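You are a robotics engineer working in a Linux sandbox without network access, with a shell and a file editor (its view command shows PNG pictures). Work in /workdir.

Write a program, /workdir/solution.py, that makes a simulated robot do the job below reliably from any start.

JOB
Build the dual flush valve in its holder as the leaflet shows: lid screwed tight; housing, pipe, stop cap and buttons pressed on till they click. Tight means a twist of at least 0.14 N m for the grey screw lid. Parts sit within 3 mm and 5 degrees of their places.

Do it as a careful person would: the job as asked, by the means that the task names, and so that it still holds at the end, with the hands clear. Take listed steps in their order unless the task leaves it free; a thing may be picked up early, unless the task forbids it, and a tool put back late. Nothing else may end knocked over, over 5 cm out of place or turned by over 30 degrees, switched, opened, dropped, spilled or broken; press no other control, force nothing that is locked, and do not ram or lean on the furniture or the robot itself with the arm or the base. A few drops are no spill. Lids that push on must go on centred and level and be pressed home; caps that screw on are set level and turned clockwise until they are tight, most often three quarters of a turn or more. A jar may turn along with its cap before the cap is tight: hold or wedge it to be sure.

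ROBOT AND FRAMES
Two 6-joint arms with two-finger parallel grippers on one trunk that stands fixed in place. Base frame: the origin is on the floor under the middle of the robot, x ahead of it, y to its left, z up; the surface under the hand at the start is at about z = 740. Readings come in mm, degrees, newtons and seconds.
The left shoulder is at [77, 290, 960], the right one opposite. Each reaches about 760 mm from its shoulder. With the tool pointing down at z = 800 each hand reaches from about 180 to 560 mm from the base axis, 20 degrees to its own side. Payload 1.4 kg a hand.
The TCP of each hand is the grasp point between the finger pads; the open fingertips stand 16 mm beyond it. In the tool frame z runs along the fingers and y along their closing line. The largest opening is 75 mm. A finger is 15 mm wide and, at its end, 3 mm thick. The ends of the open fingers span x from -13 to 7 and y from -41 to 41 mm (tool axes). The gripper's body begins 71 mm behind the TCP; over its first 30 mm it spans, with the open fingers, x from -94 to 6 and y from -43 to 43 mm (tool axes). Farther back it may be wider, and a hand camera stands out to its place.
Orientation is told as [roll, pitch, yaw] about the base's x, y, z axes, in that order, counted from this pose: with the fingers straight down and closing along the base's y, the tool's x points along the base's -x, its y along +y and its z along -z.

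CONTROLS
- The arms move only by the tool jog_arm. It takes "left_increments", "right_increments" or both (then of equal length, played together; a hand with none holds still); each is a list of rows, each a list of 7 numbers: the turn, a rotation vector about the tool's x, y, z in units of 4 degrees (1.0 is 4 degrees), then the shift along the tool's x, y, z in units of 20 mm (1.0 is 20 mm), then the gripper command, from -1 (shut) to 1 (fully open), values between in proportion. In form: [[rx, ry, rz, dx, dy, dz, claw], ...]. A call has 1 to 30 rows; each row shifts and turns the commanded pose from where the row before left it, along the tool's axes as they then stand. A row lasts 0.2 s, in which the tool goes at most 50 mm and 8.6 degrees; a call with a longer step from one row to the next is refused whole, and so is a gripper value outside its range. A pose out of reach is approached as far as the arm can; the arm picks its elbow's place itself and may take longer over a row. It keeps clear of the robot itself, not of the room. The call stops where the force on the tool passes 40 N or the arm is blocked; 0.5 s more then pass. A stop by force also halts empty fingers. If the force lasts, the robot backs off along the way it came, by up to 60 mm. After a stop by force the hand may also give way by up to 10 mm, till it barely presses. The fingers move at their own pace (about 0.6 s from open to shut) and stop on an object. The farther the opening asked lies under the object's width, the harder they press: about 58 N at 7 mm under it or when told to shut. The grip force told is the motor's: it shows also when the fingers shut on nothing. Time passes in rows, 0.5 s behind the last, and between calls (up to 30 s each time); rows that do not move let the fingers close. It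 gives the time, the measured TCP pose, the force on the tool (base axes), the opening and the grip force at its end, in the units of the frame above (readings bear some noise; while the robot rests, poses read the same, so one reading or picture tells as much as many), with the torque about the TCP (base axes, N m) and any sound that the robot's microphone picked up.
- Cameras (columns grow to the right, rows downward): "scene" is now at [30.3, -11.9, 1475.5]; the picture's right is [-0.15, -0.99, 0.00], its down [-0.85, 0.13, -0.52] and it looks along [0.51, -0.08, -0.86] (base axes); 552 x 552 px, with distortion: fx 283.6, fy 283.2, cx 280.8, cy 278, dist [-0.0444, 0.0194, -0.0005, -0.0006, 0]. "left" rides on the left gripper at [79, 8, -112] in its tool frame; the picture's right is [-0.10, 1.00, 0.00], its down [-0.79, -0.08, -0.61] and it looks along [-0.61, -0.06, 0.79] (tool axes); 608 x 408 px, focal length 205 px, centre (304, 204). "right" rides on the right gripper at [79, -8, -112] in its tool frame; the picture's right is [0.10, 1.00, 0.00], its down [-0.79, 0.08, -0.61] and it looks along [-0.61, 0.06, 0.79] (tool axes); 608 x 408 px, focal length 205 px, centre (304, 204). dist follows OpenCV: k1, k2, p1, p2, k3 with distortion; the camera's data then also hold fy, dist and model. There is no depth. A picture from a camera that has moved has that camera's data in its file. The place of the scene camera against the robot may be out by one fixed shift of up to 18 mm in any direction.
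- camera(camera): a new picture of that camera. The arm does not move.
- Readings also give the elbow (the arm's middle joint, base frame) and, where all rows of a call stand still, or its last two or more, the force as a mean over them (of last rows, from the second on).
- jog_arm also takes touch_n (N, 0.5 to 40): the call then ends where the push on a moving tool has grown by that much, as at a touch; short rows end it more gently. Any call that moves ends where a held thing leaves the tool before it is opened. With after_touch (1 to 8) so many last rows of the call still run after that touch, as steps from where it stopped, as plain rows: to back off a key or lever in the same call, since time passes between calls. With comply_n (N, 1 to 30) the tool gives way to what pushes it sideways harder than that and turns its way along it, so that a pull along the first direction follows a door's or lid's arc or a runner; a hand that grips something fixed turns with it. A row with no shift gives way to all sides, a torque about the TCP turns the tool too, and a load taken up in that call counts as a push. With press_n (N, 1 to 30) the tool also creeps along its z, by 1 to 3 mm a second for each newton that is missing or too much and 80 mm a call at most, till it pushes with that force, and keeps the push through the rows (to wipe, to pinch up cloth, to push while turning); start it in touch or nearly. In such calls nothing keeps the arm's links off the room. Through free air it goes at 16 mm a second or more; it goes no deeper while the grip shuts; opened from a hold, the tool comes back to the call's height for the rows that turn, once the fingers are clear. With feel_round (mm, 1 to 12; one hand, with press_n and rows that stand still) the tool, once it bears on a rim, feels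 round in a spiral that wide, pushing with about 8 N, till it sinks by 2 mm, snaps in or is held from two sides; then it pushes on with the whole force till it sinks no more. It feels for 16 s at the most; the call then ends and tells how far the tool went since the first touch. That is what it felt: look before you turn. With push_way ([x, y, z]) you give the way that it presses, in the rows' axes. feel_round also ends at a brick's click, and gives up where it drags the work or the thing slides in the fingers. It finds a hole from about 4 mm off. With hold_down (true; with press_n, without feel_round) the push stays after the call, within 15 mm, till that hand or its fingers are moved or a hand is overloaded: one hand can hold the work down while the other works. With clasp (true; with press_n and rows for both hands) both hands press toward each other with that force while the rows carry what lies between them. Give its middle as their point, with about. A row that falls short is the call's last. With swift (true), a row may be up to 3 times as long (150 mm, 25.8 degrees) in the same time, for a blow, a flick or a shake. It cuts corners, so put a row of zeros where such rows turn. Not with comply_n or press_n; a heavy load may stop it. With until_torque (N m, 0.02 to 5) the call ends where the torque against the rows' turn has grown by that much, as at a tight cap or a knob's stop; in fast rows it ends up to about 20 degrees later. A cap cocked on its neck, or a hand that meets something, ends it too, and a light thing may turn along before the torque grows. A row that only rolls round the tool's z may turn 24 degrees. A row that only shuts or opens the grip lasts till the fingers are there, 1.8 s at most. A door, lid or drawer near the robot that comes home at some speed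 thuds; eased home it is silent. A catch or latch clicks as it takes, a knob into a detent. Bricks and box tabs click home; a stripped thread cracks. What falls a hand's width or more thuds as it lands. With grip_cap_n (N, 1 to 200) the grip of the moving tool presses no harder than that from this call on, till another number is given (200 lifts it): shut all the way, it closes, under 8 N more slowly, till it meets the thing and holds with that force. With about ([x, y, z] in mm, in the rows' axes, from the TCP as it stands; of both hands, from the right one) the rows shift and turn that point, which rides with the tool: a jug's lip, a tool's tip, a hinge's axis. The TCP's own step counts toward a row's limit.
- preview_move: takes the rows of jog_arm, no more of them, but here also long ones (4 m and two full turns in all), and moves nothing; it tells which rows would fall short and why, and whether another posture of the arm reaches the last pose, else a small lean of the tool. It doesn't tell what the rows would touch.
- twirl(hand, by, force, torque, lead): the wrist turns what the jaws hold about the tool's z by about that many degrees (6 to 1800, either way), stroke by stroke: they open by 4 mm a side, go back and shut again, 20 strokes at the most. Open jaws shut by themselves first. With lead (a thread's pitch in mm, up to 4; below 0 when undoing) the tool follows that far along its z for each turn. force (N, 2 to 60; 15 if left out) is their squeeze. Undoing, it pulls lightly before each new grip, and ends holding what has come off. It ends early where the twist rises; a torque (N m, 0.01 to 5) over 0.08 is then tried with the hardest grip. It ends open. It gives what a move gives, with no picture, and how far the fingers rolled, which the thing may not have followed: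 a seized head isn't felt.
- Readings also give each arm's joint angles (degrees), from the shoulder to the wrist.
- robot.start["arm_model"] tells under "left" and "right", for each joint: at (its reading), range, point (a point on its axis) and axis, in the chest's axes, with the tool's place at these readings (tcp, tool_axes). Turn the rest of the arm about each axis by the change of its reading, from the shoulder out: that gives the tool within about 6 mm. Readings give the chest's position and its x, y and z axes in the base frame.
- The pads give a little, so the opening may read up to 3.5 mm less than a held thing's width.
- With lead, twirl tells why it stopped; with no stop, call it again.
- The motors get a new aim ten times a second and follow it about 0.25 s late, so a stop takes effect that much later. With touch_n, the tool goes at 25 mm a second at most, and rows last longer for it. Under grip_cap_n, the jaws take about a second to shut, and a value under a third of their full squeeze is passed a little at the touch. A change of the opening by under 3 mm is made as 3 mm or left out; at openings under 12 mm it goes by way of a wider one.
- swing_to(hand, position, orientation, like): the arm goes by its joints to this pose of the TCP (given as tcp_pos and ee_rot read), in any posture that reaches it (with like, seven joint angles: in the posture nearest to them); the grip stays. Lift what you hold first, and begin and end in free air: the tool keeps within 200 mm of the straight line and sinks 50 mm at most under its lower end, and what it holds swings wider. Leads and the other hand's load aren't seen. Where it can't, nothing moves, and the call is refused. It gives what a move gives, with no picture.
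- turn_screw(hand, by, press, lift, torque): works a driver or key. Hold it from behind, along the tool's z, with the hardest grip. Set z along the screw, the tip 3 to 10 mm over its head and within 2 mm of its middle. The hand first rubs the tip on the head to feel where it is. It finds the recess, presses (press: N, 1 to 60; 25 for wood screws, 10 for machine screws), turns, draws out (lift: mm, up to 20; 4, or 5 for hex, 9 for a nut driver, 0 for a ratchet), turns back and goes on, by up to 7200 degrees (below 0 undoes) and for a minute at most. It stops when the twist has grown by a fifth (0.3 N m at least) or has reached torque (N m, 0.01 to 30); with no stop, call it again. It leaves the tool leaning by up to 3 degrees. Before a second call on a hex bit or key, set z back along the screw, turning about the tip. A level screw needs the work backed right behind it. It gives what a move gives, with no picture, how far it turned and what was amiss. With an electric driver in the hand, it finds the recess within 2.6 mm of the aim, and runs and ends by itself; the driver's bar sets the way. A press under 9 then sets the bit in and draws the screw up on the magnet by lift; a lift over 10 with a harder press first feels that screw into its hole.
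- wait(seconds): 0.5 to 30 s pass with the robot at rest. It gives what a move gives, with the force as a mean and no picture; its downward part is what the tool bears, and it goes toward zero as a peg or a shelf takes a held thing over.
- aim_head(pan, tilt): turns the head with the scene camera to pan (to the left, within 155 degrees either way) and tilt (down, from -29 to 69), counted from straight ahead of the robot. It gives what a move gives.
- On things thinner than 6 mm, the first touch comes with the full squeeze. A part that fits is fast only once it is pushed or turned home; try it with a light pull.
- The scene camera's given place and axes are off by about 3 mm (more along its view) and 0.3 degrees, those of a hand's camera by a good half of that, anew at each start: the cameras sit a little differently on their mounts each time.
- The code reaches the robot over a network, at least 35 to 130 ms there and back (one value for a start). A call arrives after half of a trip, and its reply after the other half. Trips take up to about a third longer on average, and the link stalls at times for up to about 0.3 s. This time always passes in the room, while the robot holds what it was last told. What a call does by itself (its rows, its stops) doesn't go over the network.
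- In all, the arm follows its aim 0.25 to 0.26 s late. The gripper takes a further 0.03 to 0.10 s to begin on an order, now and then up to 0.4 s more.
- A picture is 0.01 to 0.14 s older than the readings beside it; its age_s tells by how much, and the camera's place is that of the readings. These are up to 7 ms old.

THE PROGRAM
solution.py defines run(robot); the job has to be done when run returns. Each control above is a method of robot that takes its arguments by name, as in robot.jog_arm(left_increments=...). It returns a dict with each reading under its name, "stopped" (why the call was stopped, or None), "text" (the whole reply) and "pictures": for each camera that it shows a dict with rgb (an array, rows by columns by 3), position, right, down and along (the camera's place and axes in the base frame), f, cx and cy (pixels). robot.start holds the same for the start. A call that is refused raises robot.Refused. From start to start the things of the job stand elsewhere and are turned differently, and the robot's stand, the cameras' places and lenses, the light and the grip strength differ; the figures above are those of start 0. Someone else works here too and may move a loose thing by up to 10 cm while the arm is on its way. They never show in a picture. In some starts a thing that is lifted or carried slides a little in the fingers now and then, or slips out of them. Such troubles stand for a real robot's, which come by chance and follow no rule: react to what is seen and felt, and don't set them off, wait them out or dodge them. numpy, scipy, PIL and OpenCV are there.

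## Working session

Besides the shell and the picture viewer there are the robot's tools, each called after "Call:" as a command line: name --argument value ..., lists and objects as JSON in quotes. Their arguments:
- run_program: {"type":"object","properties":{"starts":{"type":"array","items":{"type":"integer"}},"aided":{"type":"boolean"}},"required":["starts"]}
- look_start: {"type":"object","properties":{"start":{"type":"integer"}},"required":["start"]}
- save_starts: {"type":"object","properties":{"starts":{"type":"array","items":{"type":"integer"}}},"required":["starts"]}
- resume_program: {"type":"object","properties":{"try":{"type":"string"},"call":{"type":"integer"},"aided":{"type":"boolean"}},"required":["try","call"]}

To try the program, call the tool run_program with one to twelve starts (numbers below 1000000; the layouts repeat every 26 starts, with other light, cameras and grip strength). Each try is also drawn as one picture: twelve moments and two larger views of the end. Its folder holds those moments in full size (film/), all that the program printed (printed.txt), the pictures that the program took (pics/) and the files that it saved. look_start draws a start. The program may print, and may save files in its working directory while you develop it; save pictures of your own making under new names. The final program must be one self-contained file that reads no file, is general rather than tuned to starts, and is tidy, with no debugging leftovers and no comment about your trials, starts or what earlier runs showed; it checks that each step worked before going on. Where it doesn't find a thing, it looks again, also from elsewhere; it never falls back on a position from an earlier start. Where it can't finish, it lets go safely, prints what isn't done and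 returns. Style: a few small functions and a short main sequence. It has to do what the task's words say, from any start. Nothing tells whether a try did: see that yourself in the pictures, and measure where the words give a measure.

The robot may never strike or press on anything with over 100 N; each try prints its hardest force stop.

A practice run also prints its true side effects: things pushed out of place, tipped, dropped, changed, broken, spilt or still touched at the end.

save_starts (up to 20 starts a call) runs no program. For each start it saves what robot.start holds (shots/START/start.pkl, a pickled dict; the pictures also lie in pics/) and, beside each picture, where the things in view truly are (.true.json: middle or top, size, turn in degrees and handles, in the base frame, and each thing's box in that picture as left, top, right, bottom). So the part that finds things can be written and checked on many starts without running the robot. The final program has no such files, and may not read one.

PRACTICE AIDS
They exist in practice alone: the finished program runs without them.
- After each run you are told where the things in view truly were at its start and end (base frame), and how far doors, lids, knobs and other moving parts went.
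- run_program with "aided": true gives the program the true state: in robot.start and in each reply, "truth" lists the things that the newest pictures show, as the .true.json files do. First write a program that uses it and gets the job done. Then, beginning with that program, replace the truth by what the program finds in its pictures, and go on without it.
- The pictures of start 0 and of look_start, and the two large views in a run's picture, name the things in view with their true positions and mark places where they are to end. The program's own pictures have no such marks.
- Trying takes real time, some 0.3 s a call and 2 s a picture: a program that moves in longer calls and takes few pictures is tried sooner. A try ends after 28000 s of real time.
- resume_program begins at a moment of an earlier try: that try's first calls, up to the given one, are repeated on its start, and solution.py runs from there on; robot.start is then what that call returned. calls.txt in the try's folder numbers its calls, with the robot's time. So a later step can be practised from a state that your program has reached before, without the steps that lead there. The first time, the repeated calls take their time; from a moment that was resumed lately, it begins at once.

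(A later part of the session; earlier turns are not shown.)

```bash
cd /workdir && cat src/a_geometry.py src/b_parts.py src/c_kinematics.py
```

```text
"""Builds the dual flush valve in its holder, step by step as on the leaflet.

Units are mm, degrees and newtons; a pose is a 4x4 matrix. Models of the parts are fitted to the edges in the
hand cameras' pictures, and one Kalman filter keeps the parts' poses together with the arms' calibration.
"""
from dataclasses import dataclass
from functools import cached_property, lru_cache

import cv2
import numpy as np
from scipy.linalg import block_diag
from scipy.spatial import cKDTree
from scipy.spatial.transform import Rotation

TABLE = 740.0
UP = np.array([0.0, 0.0, 1.0])
RAD = np.pi / 180


class Trouble(Exception):
    """A step did not work as it should."""


# ---------------------------------------------------------------- poses

def length(v):
    return np.linalg.norm(v, axis=-1)


def unit(v):
    return v / np.maximum(length(v)[..., None], 1e-9)


def stack(*columns):
    return np.stack(np.broadcast_arrays(*columns), -1).astype(float)


def skew(v):
    return np.cross(np.eye(3), np.asarray(v, float)[..., None, :])


def pose(turn=(0, 0, 0), shift=(0, 0, 0)):
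    """Pose, or array of poses, from a rotation vector and a shift."""
    turn = np.radians(turn)
    angle, K = length(turn)[..., None, None], skew(unit(turn))
    T = np.zeros(np.broadcast_shapes(turn.shape, np.shape(shift))[:-1] + (4, 4))
    T[..., :3, :3] = np.eye(3) + np.sin(angle) * K + (1 - np.cos(angle)) * K @ K
    T[..., :3, 3], T[..., 3, 3] = shift, 1
    return T


def at(x=0.0, y=0.0, z=0.0, yaw=0.0):
    return pose(stack(0, 0, yaw), stack(x, y, z))


def pitched(angle):
    return pose(stack(0, angle, 0))


def turned(T, yaw, point):
    """T turned about the upright line through the point."""
    return at(*point, yaw) @ at(*-point) @ T


def inv(T):
    return np.linalg.inv(T)


def apply(T, points):
    shift = T[..., :3, 3] if points.ndim == 1 else T[..., None, :3, 3]
    return points @ T[..., :3, :3].swapaxes(-1, -2) + shift


def twist(T):
    """Rotation vector and shift of a pose, as six numbers."""
    return np.concatenate([Rotation.from_matrix(T[..., :3, :3]).as_rotvec(degrees=True), T[..., :3, 3]], -1)


def nudged(T, step):
    return T @ pose(step[..., :3], step[..., 3:])


def adjoint(T):
    """Matrix that tells a small twist of a frame as the twist of the frame T that is fixed to it."""
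    R = T[:3, :3].T
    return np.block([[R, np.zeros((3, 3))], [-RAD * R @ skew(T[:3, 3]), R]])


def between(a, b, step):
    """Poses on the straight way from a to b, about `step` mm or a third as many degrees apart."""
    move = twist(inv(a) @ b)
    count = int(max(length(move[3:]), 3 * length(move[:3])) / step) + 1
    return nudged(a, np.arange(1, count + 1)[:, None] / count * move)


def heading(v):
    return np.degrees(np.arctan2(v[..., 1], v[..., 0]))


def angle_between(a, b):
    return np.degrees(np.arccos(np.clip((unit(a) * unit(b)).sum(-1), -1, 1)))


def tilt_of(T):
    return angle_between(T[..., :3, 2], UP)


# ---------------------------------------------------------------- solids

def spaced(span, step=2.5):
    count = max(2, int(span / step + 0.6))
    return (np.arange(count)[:, None] + 0.5) / count


def edge_rows(points, along, face_a, face_b, bevel):
    """Edge samples as rows of point, tangent, the two faces' normals and the edge's radius."""
    return np.c_[np.hstack(np.broadcast_arrays(points, along, face_a, face_b)), np.full(len(points), bevel)]


def slab(z, dz, z0, z1):
    a, b = (z0 - z) / (dz + 1e-12), (z1 - z) / (dz + 1e-12)
    return np.maximum(np.minimum(a, b), 0), np.minimum(np.maximum(a, b), 1)


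class Round:
    """Upright cylinder, with a bore if `hole` is given."""

    def __init__(self, radius, z0, z1, hole=0.0, x=0.0, y=0.0, bevel=0.4):
        self.radius, self.z0, self.z1, self.hole, self.bevel = radius, z0, z1, hole, bevel
        self.centre = np.array([x, y, 0.0])

    def edges(self):
        rows = []
        for radius, side, bevel in ((self.radius, 1, self.bevel), (self.hole, -1, 0.4)):
            if radius > 0:
                a = 2 * np.pi * spaced(max(2 * np.pi * radius, 35))
                out = np.c_[np.cos(a), np.sin(a), 0 * a]
                for z, up in ((self.z0, -1), (self.z1, 1)):
                    core = self.centre + out * (radius - side * bevel) + UP * (z - up * bevel)
                    rows.append(edge_rows(core, np.cross(UP, out), side * out, up * UP, bevel))
        return np.vstack(rows)

    def limbs(self, eye):
        """The two lines where the wall turns away from the eye."""
        d = eye - self.centre
        middle, half = np.arctan2(d[1], d[0]), np.arccos(min(1, self.radius / max(length(d[:2]), 1e-6)))
        height = self.z1 - self.z0 - 2 * self.bevel
        if height < 3 or half == 0:
            return np.zeros((0, 13))
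        line = self.centre + UP * (self.z0 + self.bevel + height * spaced(height))
        outs = [np.array([np.cos(a), np.sin(a), 0]) for a in (middle - half, middle + half)]
        return np.vstack([edge_rows(line + out * self.radius, UP, out + unit(d), out - unit(d), 0) for out in outs])

    def hides(self, p, d, slack):
        """Which segments from p to p + d pass through the solid, shrunk by slack."""
        p = p - self.centre
        lo, hi = slab(p[:, 2], d[:, 2], self.z0 + slack, self.z1 - slack)
        a, b = (d[:, :2] ** 2).sum(1) + 1e-9, (p[:, :2] * d[:, :2]).sum(1)
        miss = (p[:, :2] ** 2).sum(1) - b * b / a
        half = np.sqrt(np.maximum((self.radius - slack) ** 2 - miss, 0) / a)
        lo, hi = np.maximum(lo, -b / a - half), np.minimum(hi, -b / a + half)
        if not self.hole:
            return lo < hi
        half = np.sqrt(np.maximum((self.hole + slack) ** 2 - miss, 0) / a)
        return (lo < hi) & ((lo < -b / a - half) | (hi > -b / a + half))

    def sideways(self, p):
        r = length((p - self.centre)[..., :2])
        return np.maximum(r - self.radius, self.hole - r if self.hole else -1e3)


class Prism:
    """Upright prism over a convex outline that is listed anticlockwise."""

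    def __init__(self, outline, z0, z1, bevel=0.4):
        self.corners = np.c_[np.array(outline, float), np.zeros(len(outline))]
        self.sides = np.roll(self.corners, -1, 0) - self.corners
        self.normals = unit(np.cross(self.sides, UP))
        self.offsets = (self.normals * self.corners).sum(1)
        self.z0, self.z1, self.bevel = z0, z1, bevel

    def edges(self):
        rows, b = [], self.bevel
        for corner, side, out, before in zip(self.corners, self.sides, self.normals, np.roll(self.normals, 1, 0)):
            line = corner + side * spaced(length(side)) - b * out
            rows += [edge_rows(line + UP * (z - up * b), unit(side), out, up * UP, b)
                     for z, up in ((self.z0, -1), (self.z1, 1))]
            if out @ before < 0.8:
                z = self.z0 + (self.z1 - self.z0) * spaced(self.z1 - self.z0)
                rows.append(edge_rows(corner - b * (out + before) / (1 + out @ before) + UP * z, UP, out, before, b))
        return np.vstack(rows)

    def limbs(self, eye):
        return np.zeros((0, 13))

    def hides(self, p, d, slack):
        lo, hi = slab(p[:, 2], d[:, 2], self.z0 + slack, self.z1 - slack)
        rate = d @ self.normals.T + 1e-12
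        cut = (self.offsets - slack - p @ self.normals.T) / rate
        return np.maximum(lo, np.where(rate < 0, cut, 0).max(1)) < np.minimum(hi, np.where(rate > 0, cut, 1).min(1))

    def sideways(self, p):
        return (p @ self.normals.T - self.offsets).max(-1)


def box(x0, x1, y0, y1, z0, z1, bevel=0.4, yaw=0):
    corners = np.array([(x0, y0, 0), (x1, y0, 0), (x1, y1, 0), (x0, y1, 0)], float)
    return Prism(apply(at(yaw=yaw), corners)[:, :2], z0, z1, bevel)


def segment(radius, chord, z0, z1):
    """The piece of a disc that lies beyond x = chord."""
    a = np.arccos(chord / radius) * np.linspace(-1, 1, 14)
    return Prism(radius * np.c_[np.cos(a), np.sin(a)], z0, z1)


class Shape:
    """A union of solids."""

    def __init__(self, *solids):
        self.solids = solids
        self.rows = np.vstack([s.edges() for s in solids])
        self.low, self.high = self.rows[:, :3].min(0) - 1, self.rows[:, :3].max(0) + 1
        self.middle = (self.low + self.high) / 2
        self.reach = length(self.rows[:, :3] - self.middle).max() + 1
        self.size = np.median(self.high - self.low) / 2

    def distance(self, p):
        return np.min([np.maximum(s.sideways(p), np.maximum(s.z0 - p[..., 2], p[..., 2] - s.z1))
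                       for s in self.solids], axis=0)

    @cached_property
    def cloud(self):
        """Points just under the surface, about 4 mm apart, in random order."""
        count = int(np.prod(self.high - self.low).clip(4e4, 3e5))
        points = np.random.default_rng(0).uniform(self.low, self.high, (count, 3))
        points = points[np.abs(self.distance(points) + 0.4) < 0.4]
        return points[np.sort(np.unique((points // 4).astype(int), axis=0, return_index=True)[1])]

    def hides(self, p, eye, slack=0.3):
        """Which points the shape hides from the eye."""
        d = eye - p
        t = np.clip(((self.middle - p) * d).sum(1) / (d * d).sum(1), 0, 1)
        near = np.flatnonzero(length(p + t[:, None] * d - self.middle) < self.reach - min(slack, 0))
        hidden = np.zeros(len(p), bool)
        for solid in self.solids if len(near) else ():
            hidden[near] |= solid.hides(p[near], d[near], slack)
        return hidden

    def outline(self, eye):
        """Edge points seen from the eye, their normals across the line of sight, and which lie on the silhouette."""
        rows = np.vstack([self.rows] + [s.limbs(eye) for s in self.solids])
        p, along, a, b, bevel = rows[:, :3], rows[:, 3:6], rows[:, 6:9], rows[:, 9:12], rows[:, 12:]
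        sight = unit(eye - p)
        facing = ((a * sight).sum(1) > 0).astype(int) + ((b * sight).sum(1) > 0)
        across = np.cross(along, sight)
        normal = unit(across) * np.sign((across * (a + b)).sum(1, keepdims=True) + 1e-9)
        p = p + bevel * np.where(facing[:, None] == 1, normal, unit(a + b))
        seen = (facing > 0) & (length(across) > 0.25)
        seen[seen] = ~self.hides((p + 0.6 * bevel * unit(a + b))[seen], eye)
        p, normal = p[seen], normal[seen]
        return p, normal, ~self.hides(2 * p - eye + 0.9 * normal, eye, 0)
# ---------------------------------------------------------------- the valve

@dataclass
class Grip:
    """The fingers close across the upright line through (x, 0), and reach down to z."""
    z: float
    width: float
    x: float = 0.0
    yaws: tuple = None
    cost: float = 0.0


@dataclass(eq=False)
class Part:
    name: str
    colour: str
    shape: Shape
    symmetry: int = 0         # smallest turn after which it looks the same; 0 for a round part
    base: 'Part' = None       # what it is mounted on
    place: np.ndarray = None  # its pose on that base
    entry: float = 0.0        # height over its place at which it begins to fit
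    snug: float = 0.0         # height over its place at which it meets its last tight fit
    release: tuple = (0,)     # heights over its place at which it may be let go
    clicks: bool = False
    grips: tuple = ()
    squeeze: float = 30.0


HOLDER = Part('holder', 'black', Shape(
    box(-80, 80, -50, 50, 0, 4.8, 1), Round(30.1, 4.8, 24.8, 20.3, bevel=0.8), box(-54.2, -39.9, -8, 8, 4.8, 25, 0.8),
    box(36.6, 56, -22.5, -14.6, 4.8, 35.6, 1), box(36.6, 56, 14.6, 22.5, 4.8, 35.6, 1),
    box(36.6, 56, -14.6, 14.6, 4.8, 24.8, 0.8),
    *[Round(3.9, 4.8, 6.2, x=x, y=y) for x in (-68, 68) for y in (-38, 38)]), 360)
SEAT = Part('valve seat', 'white', Shape(
    Round(19.9, 0, 17.1), Round(30.1, 17.1, 22), Round(26.1, 22, 29, bevel=1), Round(11.2, 29, 32, bevel=1),
    Round(4.1, 32, 77, bevel=1.5), box(-55, -28, -8, 8, 17.5, 22), Round(6.1, 22, 57, x=-48),
    Round(3, 57, 115.6, x=-48, bevel=1.5), Round(14, 17.1, 36.4, 11.5, x=47), box(28, 35.5, -11, 11, 17.5, 22)),
    360, HOLDER, at(z=8.5), 16.3, 16.3, grips=(Grip(46, 8), Grip(58, 8, cost=0.5)))
WASHER = Part('seal washer', 'red', Shape(Round(22, 0, 4, 11.4, bevel=0.7)),
              0, SEAT, at(z=29), 48, 3, (4,), grips=(Grip(-0.5, 43), Grip(0.8, 43, cost=2)), squeeze=3.5)
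TUBE = Part('lift tube', 'grey', Shape(Round(21.3, 0, 2.8), Round(9.9, 2.8, 96, bevel=2), Round(14.5, 23.5, 28.3)),
            0, SEAT, at(z=33), 44, 44, (0, 10, 20), grips=(Grip(45, 20), Grip(68, 20, cost=0.5)))
BLUE = Part('blue float', 'blue', Shape(Round(21.9, 0, 29.2, 10.4, bevel=1.8)),
            0, TUBE, at(z=28), 68, 68, (0, 20, 40), grips=(Grip(10, 44),))
RING = Part('ring weight', 'chrome', Shape(Round(17.1, 0, 8.9, 10.7, bevel=0.7)),
            0, TUBE, at(z=58), 38, 38, (0, 10, 20), grips=(Grip(2, 34),))
HOUSING = Part('housing', 'white', Shape(
    Round(28.6, 0, 16.2, 26.8), Round(28.6, 44, 83.7, 26.8, bevel=0.01), Round(28.59, 83.7, 89.7, 26.8, bevel=0),
    Round(28.6, 89.7, 100, 23.4, bevel=0.01), Round(24.9, 100, 113.7, 23.4),
    *[box(26.4, 28.2, -5.9, 5.9, 16.2, 44, 0.1, yaw) for yaw in (45, 135, 225, 315)]),
    90, SEAT, at(z=22), 107, 7, (0,), True, (Grip(72, 57), Grip(52, 57, cost=0.5)), 60)
GREEN = Part('green float', 'green', Shape(Round(14.8, 0, 27.2, 3.2, bevel=1.6)),
             0, SEAT, at(x=-48, z=57), 59, 59, (0, 20, 40), grips=(Grip(11, 30),))
CAP = Part('stop cap', 'yellow', Shape(Round(8, 0, 13, bevel=1.5)),
           0, SEAT, at(x=-48, z=106.5), 9, 9, (0,), True, (Grip(3, 16),), 60)
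PIPE = Part('overflow pipe', 'black', Shape(Round(10.5, 0, 119.7, 8.6, bevel=0.7)),
            0, SEAT, at(x=47, z=22.5), 14, 14, (0,), True, (Grip(75, 21), Grip(100, 21, cost=0.5)), 60)
LID = Part('screw lid', 'grey', Shape(
    Round(28.8, 0, 14.6), Round(28.1, 14.6, 17.9, 24.8), *[box(x - 3, x + 3, -6.8, 6.8, 14.6, 22.5) for x in (-8.9, 14.2)]),
    360, HOUSING, at(z=103.5), 10, 10, (6,), grips=(Grip(4, 57.5),))
SMALL = Part('small button', 'chrome', Shape(
    segment(23.9, 6.4, 7.7, 15.5), Round(1.9, 15, 15.55, x=14, bevel=0)),
    360, LID, at(z=14.6), 8, 8, (0,), True, (Grip(6.5, 17.5, 15.2, (90, 270)),), 60)
LARGE = Part('large button', 'chrome', Shape(
    segment(24, -3.1, 7.8, 15.6), Round(4.2, 15, 15.65, x=8.7, bevel=0)),
    360, LID, at(z=14.6, yaw=180), 8, 8, (0,), True, (Grip(6.5, 48, 0, (0, 180)), Grip(6.5, 27, 10.5, (90, 270))), 60)
STEPS = [SEAT, WASHER, TUBE, BLUE, RING, HOUSING, GREEN, CAP, PIPE, LID, SMALL, LARGE]

PEG_BOARD = Shape(box(-27, 143, -32, 32, 0, 8), box(-14, 14, -14, 14, 8, 16), Round(5, 8, 34, x=57), Round(8, 8, 34, x=113))
# ---------------------------------------------------------------- arm and gripper

JOINT_AXES = np.eye(3)[[2, 1, 1, 1, 0, 2]]
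LINKS = [np.eye(4), at(x=20), at(z=264) @ pitched(-90), at(245, 0, 60) @ pitched(-90), at(z=-74), np.eye(4)]
WRIST_TO_TOOL = at(-44, 0, -166.3) @ pitched(180)
LOWEST = np.array([-125, -86, 19, -87, -87, -117])
HIGHEST = np.array([125, 116, 160, 87, 87, 117])
STIFFNESS = np.array([80, 80, 80, 10, 10, 10]) * 1000 * RAD  # N mm for each degree
WIDEST = 75.0

# The gripper in slices along the tool's z: its least x, its greatest x and a finger's thickness.
SLICES, BACKS, FRONTS, THICKNESS = np.array([
    (-240, -80, -10, 0), (-86, -76, -12, 0), (-85, -92, 2, 0), (-72, -95, 7, 24), (-50, -96, 7, 23), (-42, -70, 7, 18),
    (-30, -51, 7, 13), (-10, -30, 6.5, 6.5), (0, -20, 6, 4.5), (16, -6, 4.5, 2.5)]).T
CAMERA_BODY = np.array([86.0, 0.0, -121.0])
PAD = np.array([-2.0, 0.0, 10.0])  # the middle of the finger pads
FINGERTIP = np.array([(4.5, 0, 16), (-6, 0, 16), (-20, 0, 0)])


def joint_frames(q):
    """Poses of the six joints and of the tool, from the foot of the arm."""
    frames, T = [], np.eye(4)
    for i, link in enumerate(LINKS):
        T = T @ link @ pose(q[..., i, None] * JOINT_AXES[i])
        frames.append(T)
    return frames + [T @ WRIST_TO_TOOL]


def forward(q):
    return joint_frames(q)[-1]


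def jacobian(q):
    """Twist of the tool, in its own axes, for a degree of each joint."""
    *frames, tool = joint_frames(q)
    return np.column_stack([adjoint(inv(T) @ tool)[:, :3] @ axis for T, axis in zip(frames, JOINT_AXES)])


def inverse(T):
    """Joint angles for tool poses. Beyond reach, the elbow's angle goes on falling by a degree for each mm."""
    wrist = T @ inv(WRIST_TO_TOOL)
    azimuth = heading(wrist[..., :3, 3])
    W = at(yaw=-azimuth) @ wrist
    pitch = np.arctan2(W[..., 0, 2], W[..., 2, 2])
    lean, roll = -np.arcsin(W[..., 1, 2].clip(-1, 1)), np.arctan2(W[..., 1, 0], W[..., 1, 1])
    r, z = W[..., 0, 3] - 20 + 74 * np.sin(pitch), W[..., 2, 3] + 74 * np.cos(pitch)
    span, upper, lower = np.hypot(r, z), 264, np.hypot(245, 60)
    bend = np.arccos(((span ** 2 - upper ** 2 - lower ** 2) / (2 * upper * lower)).clip(-1, 1))
    shoulder = np.arctan2(r, z) - np.arctan2(lower * np.sin(bend), upper + lower * np.cos(bend))
    elbow = bend + np.arctan2(60, 245) - RAD * np.maximum(span - upper - lower, 0)
    return stack(azimuth, *np.degrees([shoulder, elbow, pitch + np.pi - shoulder - elbow, lean, roll]))


def leeway(q):
    """Degrees to the nearest joint limit; those of a nearly straight elbow count for less."""
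    return np.minimum((q - LOWEST) / [1, 1, 3, 1, 1, 1], HIGHEST - q).min(-1)


def gripper_distance(p, gap):
    """Distance from the gripper, roughly, of points in the tool's frame."""
    x, y, z = p[..., 0], np.abs(p[..., 1]), p[..., 2]
    outer = np.where(z > -72, gap / 2 + np.interp(z, SLICES, THICKNESS), np.where(z > -86, 46, 34))
    across = np.maximum(y - outer, np.minimum(gap / 2 - y, z + 57))
    along = np.maximum(x - np.interp(z, SLICES, FRONTS), 0.7 * (np.interp(z, SLICES, BACKS) - x))
    return np.maximum(np.maximum(across, along), np.maximum(z - 16, -240 - z))


def hand_distance(p, gap, side):
    """The same for the gripper together with its camera and the camera's stalk."""
    p = p - [0, 8 * side, 0]
    stalk = np.maximum(np.hypot(p[..., 1], p[..., 2] + 116) - 8, np.abs(p[..., 0] - 35) - 50)
    return np.minimum(gripper_distance(p + [0, 8 * side, 0], gap), np.minimum(stalk, length(p - CAMERA_BODY) - 19))


def hand_corners(gap):
    """The hand's outermost points."""
    y = gap / 2 + THICKNESS
    corners = [stack(x, side * y, SLICES) for x in (BACKS, FRONTS) for side in (-1, 1)]
    return np.vstack(corners + [CAMERA_BODY + [(x, y, z) for x, z in ((2.5, 16.5), (17, -2.5)) for y in (-20, 20)]])
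```

```bash
cd /workdir && cat src/d_filter.py src/e_arm.py
```

```text
# ---------------------------------------------------------------- estimation

class Frame:
    """A pose, and its twist for a change of the filter's state."""

    def __init__(self, T, J):
        self.T, self.J = T, J

    def __matmul__(self, other):
        return Frame(self.T @ other.T, adjoint(other.T) @ self.J + other.J)

    def inverse(self):
        return Frame(inv(self.T), -adjoint(inv(self.T)) @ self.J)


class Filter:
    """Kalman filter over the errors of its members' estimates."""

    def __init__(self):
        self.cov, self.members = np.zeros((0, 0)), []

    def join(self, member, sigmas):
        member.slots = slice(len(self.cov), len(self.cov) + len(sigmas))
        self.cov = block_diag(self.cov, np.diag(np.square(sigmas)))
        self.members.append(member)

    def spread(self, frame):
        return frame.J @ self.cov @ frame.J.T

    def update(self, frame, info, pull, noise=0):
        """Takes in a measurement of the frame's twist: its information matrix, and that times the twist."""
        shared = self.cov @ frame.J.T
        gain = shared @ inv(np.eye(6) + info @ (frame.J @ shared + noise))
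        self.cov = self.cov - gain @ info @ shared.T
        self.cov = (self.cov + self.cov.T) / 2
        for member in self.members:
            member.nudge(gain[member.slots] @ pull)

    def expect(self, frame, T, sigmas):
        """Takes in that the frame is known to lie at T."""
        info = np.diag(1 / np.square(sigmas))
        self.update(frame, info, info @ twist(inv(frame.T) @ T))

    def redefine(self, slots, J, noise):
        """Some slots become a linear function of the state, plus noise."""
        F = np.eye(len(self.cov))
        F[slots] = J
        self.cov = F @ self.cov @ F.T
        self.cov[slots, slots] += noise


class Link:
    """A pose that the filter estimates."""

    def __init__(self, kalman, T, sigmas):
        self.kalman, self.local = kalman, T
        kalman.join(self, sigmas)

    def nudge(self, step):
        if self.local is not None:
            self.local = nudged(self.local, step)

    def own(self):
        return Frame(self.local, np.eye(len(self.kalman.cov))[self.slots])


class Body(Link):
    """What is believed about a part: where it is, and which arm holds it."""

    def __init__(self, kalman, part):
        super().__init__(kalman, None, np.zeros(6))
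        self.part, self.shape = part, part.shape
        self.arm, self.mounted, self.score = None, False, 0.0
        self.last_seen, self.last_rest = None, None

    @property
    def known(self):
        return self.local is not None

    @property
    def T(self):
        return self.arm.tool @ self.local if self.arm else self.local

    @property
    def centre(self):
        return apply(self.T, self.shape.middle)

    def frame(self):
        return self.arm.frame() @ self.own() if self.arm else self.own()

    def noise(self, T, sigmas):
        """Covariance of the twist at T, for errors about the part's middle or, if it is held, about the pads."""
        A = adjoint(inv(self.arm.pads if self.arm else at(*apply(T, self.shape.middle))) @ T)
        return A @ np.diag(np.square(sigmas)) @ A.T

    def put(self, T, sigmas):
        self.local, self.arm = T, None
        self.kalman.redefine(self.slots, 0, self.noise(T, sigmas))

    def loosen(self, sigmas):
        self.kalman.cov[self.slots, self.slots] += self.noise(self.T, sigmas)

    def hand_to(self, arm):
        """From now on the part moves with this arm, or with none."""
        frame = arm.frame().inverse() @ self.frame() if arm else self.frame()
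        self.local, self.arm = frame.T, arm
        self.kalman.redefine(self.slots, frame.J, 0)

    def forget(self):
        self.last_seen = self.centre
        self.local, self.arm, self.mounted, self.score = None, None, False, 0.0
# ---------------------------------------------------------------- moving an arm

ROW_UNITS = np.array([4, 4, 4, 20, 20, 20])
FRICTION = np.array([0.3, 1.35, 0.6, 0.55, 0.55, 0.55])  # degrees by which a moving joint trails its command
LEANS = stack(*np.meshgrid(*[np.linspace(-2.4, 2.4, 5)] * 3)).reshape(-1, 3)


def camera_pose(shot):
    axes = np.column_stack([shot['right'], shot['down'], shot['along']])
    return pose(Rotation.from_matrix(axes).as_rotvec(degrees=True), shot['position'])


def joint_line(a, b, step):
    """Joint angles from a to b, with the tool going about `step` mm from one to the next."""
    tools = forward(np.linspace(a, b, 9))
    moves = twist(inv(tools[:-1]) @ tools[1:])
    count = int(8 * np.maximum(length(moves[:, 3:]), 5.5 * length(moves[:, :3])).max() / step) + 1
    return np.linspace(a, b, count + 1)[1:]


class Arm:
    """One arm: its calibration, and moves that make up for the friction in its soft joints."""

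    PLAY = 0.12  # how far a joint's true angle strays from the calibrated one

    def __init__(self, robot, kalman, name):
        self.robot, self.kalman, self.name = robot, kalman, name
        self.side = 1 if name == 'left' else -1
        self.nominal = at(60, 300 * self.side, 960)
        self.read(robot.start)
        self.aim, self.command, self.seen_at = self.q, forward(self.q), self.q
        self.opening, self.load = WIDEST, None
        self.way, self.sag = np.zeros(6), np.array([0, -0.2, -0.15, 0, 0, 0])
        self.foot = Link(kalman, self.nominal, [0.5] * 3 + [8] * 3)
        mount = inv(self.foot.local @ forward(self.q)) @ camera_pose(robot.start['pictures'][name])
        self.mount = Link(kalman, mount, [0.2] * 3 + [1.3] * 3)
        self.errors = np.zeros((5, 6))
        kalman.join(self, np.r_[[1, 1, 1, 3, 2, 2], np.repeat([1, 0.7, 0.15, self.PLAY], 6)])

    def read(self, reply):
        """Takes the joint angles, refined by the finer reading of the tool's position."""
        a = reply[self.name + '_joint angles']
        q = np.array([-self.side * a[0], a[1], a[3], a[4], self.side * (a[5] - 90), self.side * a[6]])
        miss = apply(inv(self.nominal @ forward(q)), np.array(reply[self.name + '_tcp_pos']))
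        self.q = q + np.linalg.pinv(jacobian(q)[3:], 0.05) @ miss
        self.gap, self.torque = reply[self.name + '_finger_gap'], reply[self.name + '_torque'][2]

    def causes(self, q):
        """What each joint's error is proportional to: offset, gravity, gearing, backlash and chance."""
        upper, lower, hand = (np.radians(np.cumsum(q[..., 1:4], -1) - [0, 104, 180])[..., i] for i in range(3))
        wrist = -0.12 * np.sin(hand)
        elbow = wrist + 0.25 * np.cos(lower)
        gravity = stack(0, elbow + 0.45 * np.sin(upper), elbow, wrist, 0, 0)
        return stack(1, gravity, np.radians(q - [0, 40, 70, 60, 0, 0]), self.way, 1)

    def error(self, q):
        return (self.causes(q) * self.errors.T).sum(-1)

    def nudge(self, step):
        self.errors = self.errors + step.reshape(5, 6)

    def tool_at(self, q):
        return self.foot.local @ forward(q + self.error(q))

    def joints_for(self, T):
        """What the joints read when the tool truly is at T."""
        q = inverse(inv(self.foot.local) @ T)
        return q - self.error(q - self.errors[0])

    @property
    def tool(self):
        return self.tool_at(self.q)

    @property
    def pads(self):
        """A frame between the finger pads, with y along their closing line and x level."""
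        T = self.tool @ pose(shift=PAD)
        return T @ pitched(np.degrees(np.arctan2(T[2, 0], T[2, 2])))

    def frame(self):
        q = self.q + self.error(self.q)
        J = np.zeros((6, len(self.kalman.cov)))
        J[:, self.slots] = np.hstack([jacobian(q) * cause for cause in self.causes(self.q).T])
        return self.foot.own() @ Frame(forward(q), J)

    def refresh(self):
        """The chance errors are drawn anew as far as the arm has moved."""
        keep = np.exp(-np.abs(self.q - self.seen_at).max() / 3 - 0.05)
        slots = slice(self.slots.stop - 6, self.slots.stop)
        self.kalman.redefine(slots, keep * np.eye(len(self.kalman.cov))[slots],
                             (1 - keep ** 2) * self.PLAY ** 2 * np.eye(6))
        self.errors[-1] *= keep
        self.seen_at = self.q

    def row(self, aim):
        """The next row, which takes the commanded pose to these joint angles."""
        step = (twist(inv(self.command) @ forward(aim)) / ROW_UNITS).round(2)
        self.aim, self.command = aim, nudged(self.command, step * ROW_UNITS)
        return [*step.tolist(), 2 * self.opening / WIDEST - 1]

    def send(self, aims, rest=0, **options):
        """Plays commanded joint angles, one for each row, and returns the text of the replies."""
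        aims = np.clip(aims, LOWEST - [0, 1, 4, 0.5, 0.5, 0.5], HIGHEST + 0.5)
        rows = [self.row(q) for aim in [*aims] + [aims[-1]] * rest for q in joint_line(self.aim, aim, 44)]
        text = ''
        for first in range(0, len(rows), 30):
            reply = self.robot.jog_arm(**{self.name + '_increments': rows[first:first + 30]}, **options)
            self.read(reply)
            text += reply['text']
            if reply['stopped']:
                self.resume()
                raise Trouble(reply['stopped'])
        if 'out of reach' in text:
            self.resume()
        return text

    def resume(self):
        """Where the commanded pose is unknown, as after a stop, sets it to where the tool is."""
        self.aim, self.command = self.q, forward(self.q)
        T = self.nominal @ self.command
        angles = Rotation.from_matrix((T @ pitched(180))[:3, :3]).as_euler('xyz', degrees=True)
        self.read(self.robot.swing_to(hand=self.name, position=T[:3, 3].tolist(), orientation=angles.tolist()))

    def follow(self, path, rest=1, push=0, **options):
        """Takes the joints through the path, each led by its friction; `push` adds to the commanded angles."""
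        last, aims = self.q, []
        for q in path:
            moves = np.abs(q - last) > 0.4 * FRICTION.clip(0, 0.6)
            self.way, last = np.where(moves, np.sign(q - last), self.way), np.where(moves, q, last)
            aims.append(q + self.sag + FRICTION * self.way)
        return self.send(np.array(aims) + push, rest, **options)

    def slide(self, T, step=8, **options):
        """Goes straight to T."""
        return self.follow(self.joints_for(between(self.tool, T, step)), **options)

    def land(self, T, tip, height=16):
        """Backs off and comes straight down to T with the point `tip`, leaning so that no joint stands still."""
        q = self.joints_for(T)
        over = self.joints_for(at(z=height) @ T @ pose(shift=tip) @ pose(LEANS) @ pose(shift=-tip))
        merit = (np.abs(over - q) / [1, 1.5, 1.5, 1.5, 1.5, 1.5]).clip(0, 1) + 0.2 * (np.sign(q - over) == self.way)
        over = over[np.argmax(merit.sum(1) - 0.15 * length(LEANS) + leeway(over).clip(None, 0))]
        aims = np.linspace(over, q, 6) + self.sag + FRICTION * np.sign(q - over)
        self.way = np.sign(q - over)
        back = over + self.sag - 0.7 * FRICTION * self.way
        return self.send([(self.aim + back) / 2, back, *aims], rest=1)

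    def is_at(self, T, tip, within, way=UP):
        """Whether `tip` is that near to its place at T: beside the line along `way`, and in height."""
        miss = apply(self.tool, tip) - apply(T, tip)
        return length(miss - miss[2] * way) < within[0] and abs(miss[2]) < within[1]

    def settle(self, T, tip, within=(1.5, 1.5), way=UP):
        """Lands at T, again and again with a corrected aim, until `tip` is near enough."""
        for turn in range(9):
            self.land(T, tip)
            gain = np.clip(length(apply(self.tool, tip) - apply(T, tip)) / 3, 0.3, 0.8)
            self.sag = (self.sag + gain * (self.joints_for(T) - self.q)).clip(-3, 3)
            if self.is_at(T, tip, np.multiply(within, 1 + turn / 8), way):
                break

    def rates(self, tip):
        """How the point `tip` moves for a degree of each joint."""
        return self.tool[:3, :3] @ (adjoint(pose(shift=tip)) @ jacobian(self.q))[3:]

    def dip(self, tip, depth):
        """Lowers the tool by the shoulder alone. Friction holds the other joints exactly where they are."""
        aim = self.aim - 0.7 * FRICTION * self.way
        aim[1] = self.aim[1] + FRICTION[1] * (1 - self.way[1]) - depth / self.rates(tip)[2, 1]
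        self.way[1] = 1
        self.send(np.linspace(self.aim, aim, 3)[1:], rest=1)

    def thrust(self, force, tip):
        """What has to be added to the commanded angles for the point `tip` to push with this force."""
        return force @ self.rates(tip) / RAD / STIFFNESS

    def fingers(self, opening, squeeze=30):
        self.opening = min(opening, WIDEST)
        return self.send([self.aim], rest=1, grip_cap_n=squeeze)
```

```bash
cd /workdir && cat src/f_vision.py src/g_world.py
```

```text
# ---------------------------------------------------------------- pictures

# Colours as log(red / green), log(green / blue) and a small share of the log brightness against the table's.
COLOURS = {'wood': (0.21, 0.39, -0.02), 'black': (0.06, 0.04, -0.17), 'grey': (0.02, 0.02, -0.07),
           'white': (0.01, 0.03, 0.02), 'red': (0.85, 0.12, 0), 'blue': (-0.32, -0.34, -0.04),
           'green': (-0.35, 0.45, -0.04), 'yellow': (0.13, 0.82, 0.02)}
SHADES = {'black': {'grey': 0.3}, 'grey': {'white': 0.7, 'black': 0.6}, 'white': {'grey': 0.7},
          'chrome': {'white': 1, 'grey': 1, 'black': 0.9}}
NORMAL_SAMPLES = np.random.default_rng(1).normal(size=(1500, 6)) * np.linspace(0, 1.5, 1500)[:, None] ** 0.5


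def sample(image, uv):
    """Values of the image at pixel positions; zero outside it."""
    flat = uv.reshape(-1, 2).astype(np.float32)
    padded = np.resize(flat, (len(flat) // 256 + 1, 256, 2))
    values = cv2.remap(image, padded, None, cv2.INTER_LINEAR).reshape(-1, *image.shape[2:])
    return values[:len(flat)].reshape(uv.shape[:-1] + image.shape[2:])


def thinned(items, count):
    return items[::len(items) // count + 1]


@lru_cache(maxsize=None)
def gripper_depth(arm, gap, focal, width, height):
    """For each pixel of a hand camera, how far it sees before it meets its own gripper."""
    u, v = np.meshgrid(np.arange(1, width, 2) - width / 2, np.arange(1, height, 2) - height / 2)
    rays, depth = stack(u / focal, v / focal, 1), np.full(u.shape, 1e4, np.float32)
    near = (np.abs(rays[..., 0]) < 1) & (rays[..., 1] > -0.3)
    steps = np.arange(60.0, 160, 2)
    inside = gripper_distance(apply(arm.mount.local, rays[near][:, None] * steps[:, None]), gap) < 1.5
    depth[near] = np.where(inside.any(1), steps[inside.argmax(1)], 1e4)
    return cv2.resize(depth, (width, height), interpolation=cv2.INTER_NEAREST)


@dataclass
class Edges:
    """Edge points of a model as a camera should see them."""
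    points: np.ndarray   # in the part's frame
    pixels: np.ndarray
    normals: np.ndarray  # in the picture
    outer: np.ndarray    # which lie on the silhouette
    J: np.ndarray        # pixels along the normal for a twist of the part
    share: float         # how much of the silhouette is in view


@dataclass
class Fit:
    T: np.ndarray        # the part's pose in the camera's frame
    info: np.ndarray
    pull: np.ndarray
    score: float
    share: float


class Picture:
    """A hand camera's picture, to which models are fitted. Poses are in the camera's frame."""

    def __init__(self, shot, arm):
        self.focal, self.centre = shot['f'], np.array([shot['cx'], shot['cy']]) - 0.5
        self.rgb = cv2.GaussianBlur(shot['rgb'].astype(np.float32), (0, 0), 0.6)
        self.depth = gripper_depth(arm, round(arm.gap), self.focal, *self.rgb.shape[1::-1]).copy()
        self.depth[:3] = self.depth[-3:] = self.depth[:, :3] = self.depth[:, -3:] = 0
        self.faint = (3 + 0.05 * self.rgb.mean(2, keepdims=True))
        self.dx, self.dy = (cv2.Scharr(self.rgb, -1, *order) / 32 / self.faint for order in ((1, 0), (0, 1)))
        self.classes, self.maps = self.classify(), {}

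    def classify(self):
        """Each pixel's chance of being of each colour. The grey gripper serves as the white reference."""
        logs = np.log(self.rgb + 4)
        hue = -np.diff(logs, axis=2)
        hue -= np.median(hue[-78:-8, 250:360], axis=(0, 1))
        wood = length(hue - COLOURS['wood'][:2]) < 0.12
        light = np.median(logs[wood, 0]) if wood.sum() > 500 else np.log(170)
        values = np.dstack([hue, 0.15 * (logs.max(2) - light)])
        chances = {name: np.exp(-length(values - np.float32(c)) / 0.035) + 1e-30 for name, c in COLOURS.items()}
        total = sum(chances.values())
        return {name: (chance / total).astype(np.float32) for name, chance in chances.items()}

    def tint(self, colour, blur=0.7):
        if (colour, blur) not in self.maps:
            shades = {**SHADES.get(colour, {}), colour: 1}
            chance = sum(share * self.classes[name] for name, share in shades.items() if name in self.classes)
            self.maps[colour, blur] = cv2.GaussianBlur(chance, (0, 0), blur)
        return self.maps[colour, blur]

    def directions(self, blur):
        """The edges' directions, as doubled angles so that dark-light and light-dark agree."""
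        if blur not in self.maps:
            xx, yy, xy = (self.dx ** 2).sum(2), (self.dy ** 2).sum(2), (self.dx * self.dy).sum(2)
            field = np.dstack([xx - yy, 2 * xy]) / (xx + yy + 1.5)[..., None]
            self.maps[blur] = cv2.GaussianBlur(field, (0, 0), blur)
        return self.maps[blur]

    def project(self, points):
        return points[..., :2] / np.maximum(points[..., 2:], 1) * self.focal + self.centre

    def in_view(self, points, others=()):
        seen = (points[..., 2] > 30) & (points[..., 2] < sample(self.depth, self.project(points).round()))
        for shape, T in others:
            if seen.any() and length(np.cross(unit(points[seen]), apply(T, shape.middle))).min() < shape.reach:
                seen[seen] = ~shape.hides(apply(inv(T), points[seen]), inv(T)[:3, 3], -0.5)
        return seen

    def edges(self, shape, T, others):
        p, normal, outer = shape.outline(inv(T)[:3, 3])
        points, N = apply(T, p), normal @ T[:3, :3].T
        pixels, seen = self.project(points), self.in_view(points, others)
        share = seen[outer].mean() if outer.any() else 0.0
        inner, rim = np.flatnonzero(seen & ~outer), np.flatnonzero(seen & outer)
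        if len(inner) and len(rim):
            apart, nearest = cKDTree(pixels[rim]).query(pixels[inner])
            seen[inner[(apart < 3) & (np.abs((N[rim[nearest]] * N[inner]).sum(1)) > 0.7)]] = False
        p, N, normal = p[seen], N[seen], normal[seen]
        rate = normal * self.focal / (points[seen, 2] * length(N[:, :2]))[:, None]
        return Edges(p, pixels[seen], unit(N[:, :2]), outer[seen], np.c_[RAD * np.cross(p, rate), rate], share)

    def peaks(self, edges, span):
        """Offsets along each normal at which the picture has an edge, and how clear each is."""
        offsets = np.arange(-span, span + 0.1, 0.5)
        uv = edges.pixels[:, None] + offsets[:, None] * edges.normals[:, None]
        dx, dy, nx, ny = sample(self.dx, uv), sample(self.dy, uv), *edges.normals.T[..., None, None]
        across, along = cv2.GaussianBlur(length(dx * nx + dy * ny), (3, 1), 0), length(dx * ny - dy * nx)
        left, middle, right = across[:, :-2], across[:, 1:-1], across[:, 2:]
        peak = (middle > left) & (middle >= right) & (middle > 2 * along[:, 1:-1])
        offsets = offsets[1:-1] + peak * 0.25 * (left - right) / np.minimum(left + right - 2 * middle, -1e-6)
        return offsets, peak * middle ** 2 / (middle ** 2 + 1)

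    def coloured(self, part, T):
        """Points of the part that should show its colour. Chrome mirrors the table except on top."""
        cloud = part.shape.cloud
        if part.colour == 'chrome':
            cloud = cloud[cloud[:, 2] > cloud[:, 2].max() - 1.5]
        return cloud[:120]

    def search(self, part, T, cov, edges, others):
        """The best of many poses drawn about T, in ever closer rounds."""
        keep = thinned(np.flatnonzero(edges.outer), 110), thinned(np.flatnonzero(~edges.outer), 50)
        keep = np.concatenate(keep)
        points, normals = edges.points[keep], edges.normals[keep]
        doubled = np.c_[normals[:, 0] ** 2 - normals[:, 1] ** 2, 2 * normals.prod(1)] / len(keep)
        inside = self.coloured(part, T)
        inside = inside[self.in_view(apply(T, inside), others)][:40]
        draws = NORMAL_SAMPLES @ np.linalg.cholesky(cov).T * [1, 1, part.symmetry > 0, 1, 1, 1]
        spread, best, size = np.sqrt(((edges.J @ cov) * edges.J).sum(1).mean()), np.zeros(6), 1.0
        while spread * size > 1.2:
            blur = float(np.clip(np.round(spread * size / 3), 1, 6))
            steps = best + size * draws
            poses = nudged(T, steps)
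            score = (sample(self.directions(blur), self.project(apply(poses, points))) * doubled).sum((1, 2))
            score *= 1 + 0.5 * blur
            if len(inside):
                score += sample(self.tint(part.colour, blur), self.project(apply(poses, inside))).mean(1)
            best = steps[np.argmax(score - 0.004 * ((steps @ inv(cov)) * steps).sum(1))]
            size /= 2.5
        return best

    def fit(self, part, guess, cov, others):
        """Fits the model to the picture's edges, from a guess with this covariance. None if too little shows."""
        cov = cov + np.diag([0, 0, 400 * (part.symmetry == 0), 0, 0, 0])
        T, prior = guess, inv(cov)
        for span, sigma in ((0, 0), (4, 1.6), (3, 0.9), (2.5, 0.6)):
            edges = self.edges(part.shape, T, others)
            if edges.share < 0.2 or edges.outer.sum() < 6:
                return None
            if not span:
                T = nudged(T, self.search(part, T, cov, edges, others))
                continue
            offsets, clear = self.peaks(edges, span)
            J, step = np.c_[edges.J, edges.outer], np.zeros(7)
            trust = np.where(edges.outer, 1, 0.5) * min(0.3, 50 / len(J)) / sigma ** 2
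            off = np.r_[twist(inv(guess) @ T), 0]
            stiff = block_diag(prior, 1 / 0.2 ** 2)
            for _ in range(5):
                near = clear * np.exp(-0.5 * ((offsets - (J @ step)[:, None]) / sigma) ** 2)
                found = near.sum(1) / (near.sum(1) + 0.25)
                miss = (near * offsets).sum(1) / (near.sum(1) + 1e-9)
                info, pull = (J.T * found * trust) @ J, J.T @ (found * trust * miss)
                step = np.linalg.solve(info + stiff, pull - stiff @ off)
            T = nudged(T, step[:6])
        spill = info[:6, 6] / (info[6, 6] + stiff[6, 6])
        info, pull = info[:6, :6] - np.outer(spill, info[6, :6]), pull[:6] - spill * pull[6]
        inside = apply(T, self.coloured(part, T))
        inside = inside[self.in_view(inside, others)]
        colour = sample(self.tint(part.colour), self.project(inside)).mean() if len(inside) else 0.5
        support = np.average(found, weights=np.where(edges.outer, 1, 0.4)) / 0.75
        return Fit(T, info, pull + info @ off[:6], support * min(1, colour / 0.7), edges.share)
# ---------------------------------------------------------------- finding and following the parts

SEEN, FOUND = 0.45, 0.65  # least scores of a fit that confirms a part's pose, and of one that finds it anew
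GRID = stack(*np.meshgrid(np.arange(100.0, 900, 5), np.arange(-750.0, 750, 5), indexing='ij'), TABLE)


def resting(part, tilt, roll=0.0, height=0.0):
    """The part's pose on the table at this tilt, with its middle over the origin."""
    T = pitched(tilt) @ at(yaw=roll)
    middle = apply(T, part.shape.middle) if tilt % 180 else np.zeros(3)
    lowest = apply(T, part.shape.rows[:, :3])[:, 2].min() - 0.4 if tilt else 0
    return at(-middle[0], -middle[1], TABLE + height - lowest) @ T


def likely_poses(part, dropped):
    """The ways in which the part may stand or lie: as it is laid out, and also as it may fall."""
    heights = {{WASHER: 16, PIPE: 8}.get(part, 0)} | ({0} if dropped else set())
    standing = [resting(part, 0, yaw, z) for yaw in range(0, max(part.symmetry, 1), 15) for z in heights]
    lying = {HOUSING: [(90, 0), (90, 30), (90, 60)], TUBE: [(97, 0)]}.get(part, [])
    if dropped and part in (BLUE, GREEN, CAP, PIPE):
        lying = [(90, 0)]
    return standing + [at(yaw=yaw) @ resting(part, *way) for way in lying for yaw in range(0, 360, 15)]


class World:
    """The two arms and all that is believed about the things on the table."""

    def __init__(self, robot):
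        self.robot, self.kalman = robot, Filter()
        self.arms = [Arm(robot, self.kalman, name) for name in ('left', 'right')]
        self.bodies = {part: Body(self.kalman, part) for part in [HOLDER] + STEPS}
        self.bare = np.zeros(GRID.shape[:2], np.float32)
        self.peg_board = np.zeros((0, 3))

    def known(self):
        return sorted((body for body in self.bodies.values() if body.known), key=lambda body: -body.shape.reach)

    def others(self, but, camera):
        return [(other.shape, inv(camera) @ other.T) for other in self.known() if other not in but]

    def shoot(self, arm):
        arm.refresh()
        return Picture(self.robot.camera(camera=arm.name)['pictures'][arm.name], arm)

    def track(self, arm, picture, body, doubt=None):
        """Fits the body where it is believed to be, or as far off as `doubt` if that is clearly better.

        Returns the score, or None where the body is out of view or, like the held washer, out of shape."""
        camera = arm.frame() @ arm.mount.own()
        frame = camera.inverse() @ body.frame()
        sight = apply(frame.T, body.shape.middle)
        if length(sight) > 300 + 8 * body.shape.reach or body.arm and body.part is WASHER:
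            return None
        rough = np.diag(np.square([8 / body.shape.reach] * 3 + [0.15] * 3))
        cov, others = self.kalman.spread(frame) + rough, self.others([body], camera.T)
        fit = picture.fit(body.part, frame.T, cov, others)
        if doubt is not None:
            moved = picture.fit(body.part, frame.T, cov + body.noise(body.T, doubt), others)
            if moved and moved.score > max(FOUND - 0.1, fit.score + 0.08 if fit else 0):
                body.loosen(doubt)
                fit = moved
        if fit and fit.score > SEEN:
            blur = (4 if body.arm else 1) * 0.3 / picture.focal / body.shape.size
            depth = np.r_[0, 0, 0, sight @ frame.T[:3, :3]] * length(sight) * blur
            self.kalman.update(frame, fit.info, fit.pull, rough + np.outer(depth, depth))
        return fit and fit.score

    def candidates(self, picture, camera, body, poses):
        """The few poses on the table that best suit the colours: the part's own inside, the table's all round."""
        part, found, view = body.part, [], inv(camera)
        where = GRID[length(GRID - camera[:3, 3]) < 380 + 6 * body.shape.reach]
        tint = picture.tint(part.colour) * (picture.depth > 1e3)
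        wood = np.maximum(picture.tint('wood'), 0.5 * (picture.depth < 1e3)).astype(np.float32)
        for T in poses:
            inside = apply(T, picture.coloured(part, T)[:48])
            spots = where - [0, 0, TABLE]
            for count in (3, 10):
                chance = sample(tint, picture.project(apply(view, spots[:, None] + inside[:count]))).mean(1)
                spots = spots[chance > 0.45]
            if not len(spots):
                continue
            ways = at(yaw=np.arange(0, 360, 22.5))[:, :3, 0]
            around = inside[(inside @ ways.T).argmax(0)] + 9 * ways
            score = (sample(tint, picture.project(apply(view, spots[:, None] + inside))).mean(1)
                     + 0.7 * sample(wood, picture.project(apply(view, spots[:, None] + around))).mean(1))
            found += [(score[i], at(*spots[i]) @ T) for i in np.argsort(-score)[:12]]
        best = []
        for score, T in sorted(found, key=lambda item: -item[0]):
            marks = apply(T, part.shape.cloud[:12])
            if score > 0.95 and all(length(marks - other).mean() > 4 + 0.15 * part.shape.reach for other, _ in best):
                best.append((marks, T))
            if len(best) == 6:
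                break
        return [T for _, T in best]

    def rivals(self, body, T):
        """The bodies that this one would overlap at T."""
        cloud = apply(T, body.shape.cloud[:150])
        return [other for other in self.known() if other is not body
                and length(other.centre - cloud.mean(0)) < other.shape.reach + body.shape.reach
                and (other.shape.distance(apply(inv(other.T), cloud)) < 3).mean() > 0.1]

    def find(self, arm, picture, body, guesses, least):
        """Fits the part from each guess, and takes the best fit if it scores more than `least`."""
        camera = arm.frame() @ arm.mount.own()
        doubt = np.sqrt(np.diag(self.kalman.spread(camera)))
        best = (least, None, None)
        for T in guesses:
            rivals = self.rivals(body, T)
            sight = apply(T, body.shape.middle) - camera.T[:3, 3]
            ray = np.r_[0, 0, 0, sight @ T[:3, :3] / sight[2] * min(doubt[3:].max(), 3 + 5 * doubt[:3].max())]
            cov = body.noise(T, [0.7 * doubt[:3].max()] * 2 + [7, 4, 4, 1]) + np.outer(ray, ray)
            cov[2, 2] += 100 * (body.part is HOUSING)
            fit = picture.fit(body.part, inv(camera.T) @ T, cov, self.others([body] + rivals, camera.T))
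            score = fit.score * min(1, 0.3 + fit.share) if fit else 0
            if score > max([best[0]] + [other.score + 0.05 + other.mounted for other in rivals]):
                best = (score, fit, T)
        if best[1] is None:
            return False
        body.score, fit, T = best
        for other in self.rivals(body, T):
            other.forget()
        body.put(T, [0.3, 0.3, 10, 50, 50, 0.4])
        self.kalman.cov[body.slots, body.slots][2, 2] += 200 * (body.part is HOUSING)
        self.kalman.update(camera.inverse() @ body.frame(), fit.info, fit.pull, 0.05 * np.eye(6))
        return True

    def search(self, arm, picture, body, least):
        poses = likely_poses(body.part, body.last_seen is not None)
        guesses = self.candidates(picture, arm.tool @ arm.mount.local, body, poses)
        return self.find(arm, picture, body, guesses, least) and self.try_reversed(arm, picture, body)

    def try_reversed(self, arm, picture, body):
        """Some parts look much the same when turned end for end: keeps the better of the two fits."""
        if body.part.symmetry:
            self.find(arm, picture, body, [turned(body.T, 180, body.centre)], body.score)
        return True

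    def map_table(self, arm, picture):
        points = apply(inv(arm.tool @ arm.mount.local), GRID)
        near = picture.in_view(points) & (length(points) < 550)
        self.bare = np.maximum(self.bare, near * sample(picture.tint('wood', 2), picture.project(points)))

    def look(self, arm, seek=(), doubts=None):
        """Takes a picture, follows what is known and searches for the bodies in `seek`. Returns the scores."""
        picture = self.shoot(arm)
        scores = {body: self.track(arm, picture, body, (doubts or {}).get(body)) for body in self.known()}
        for body in seek:
            self.search(arm, picture, body, max(FOUND, body.score + 0.03))
        self.map_table(arm, picture)
        return scores
```

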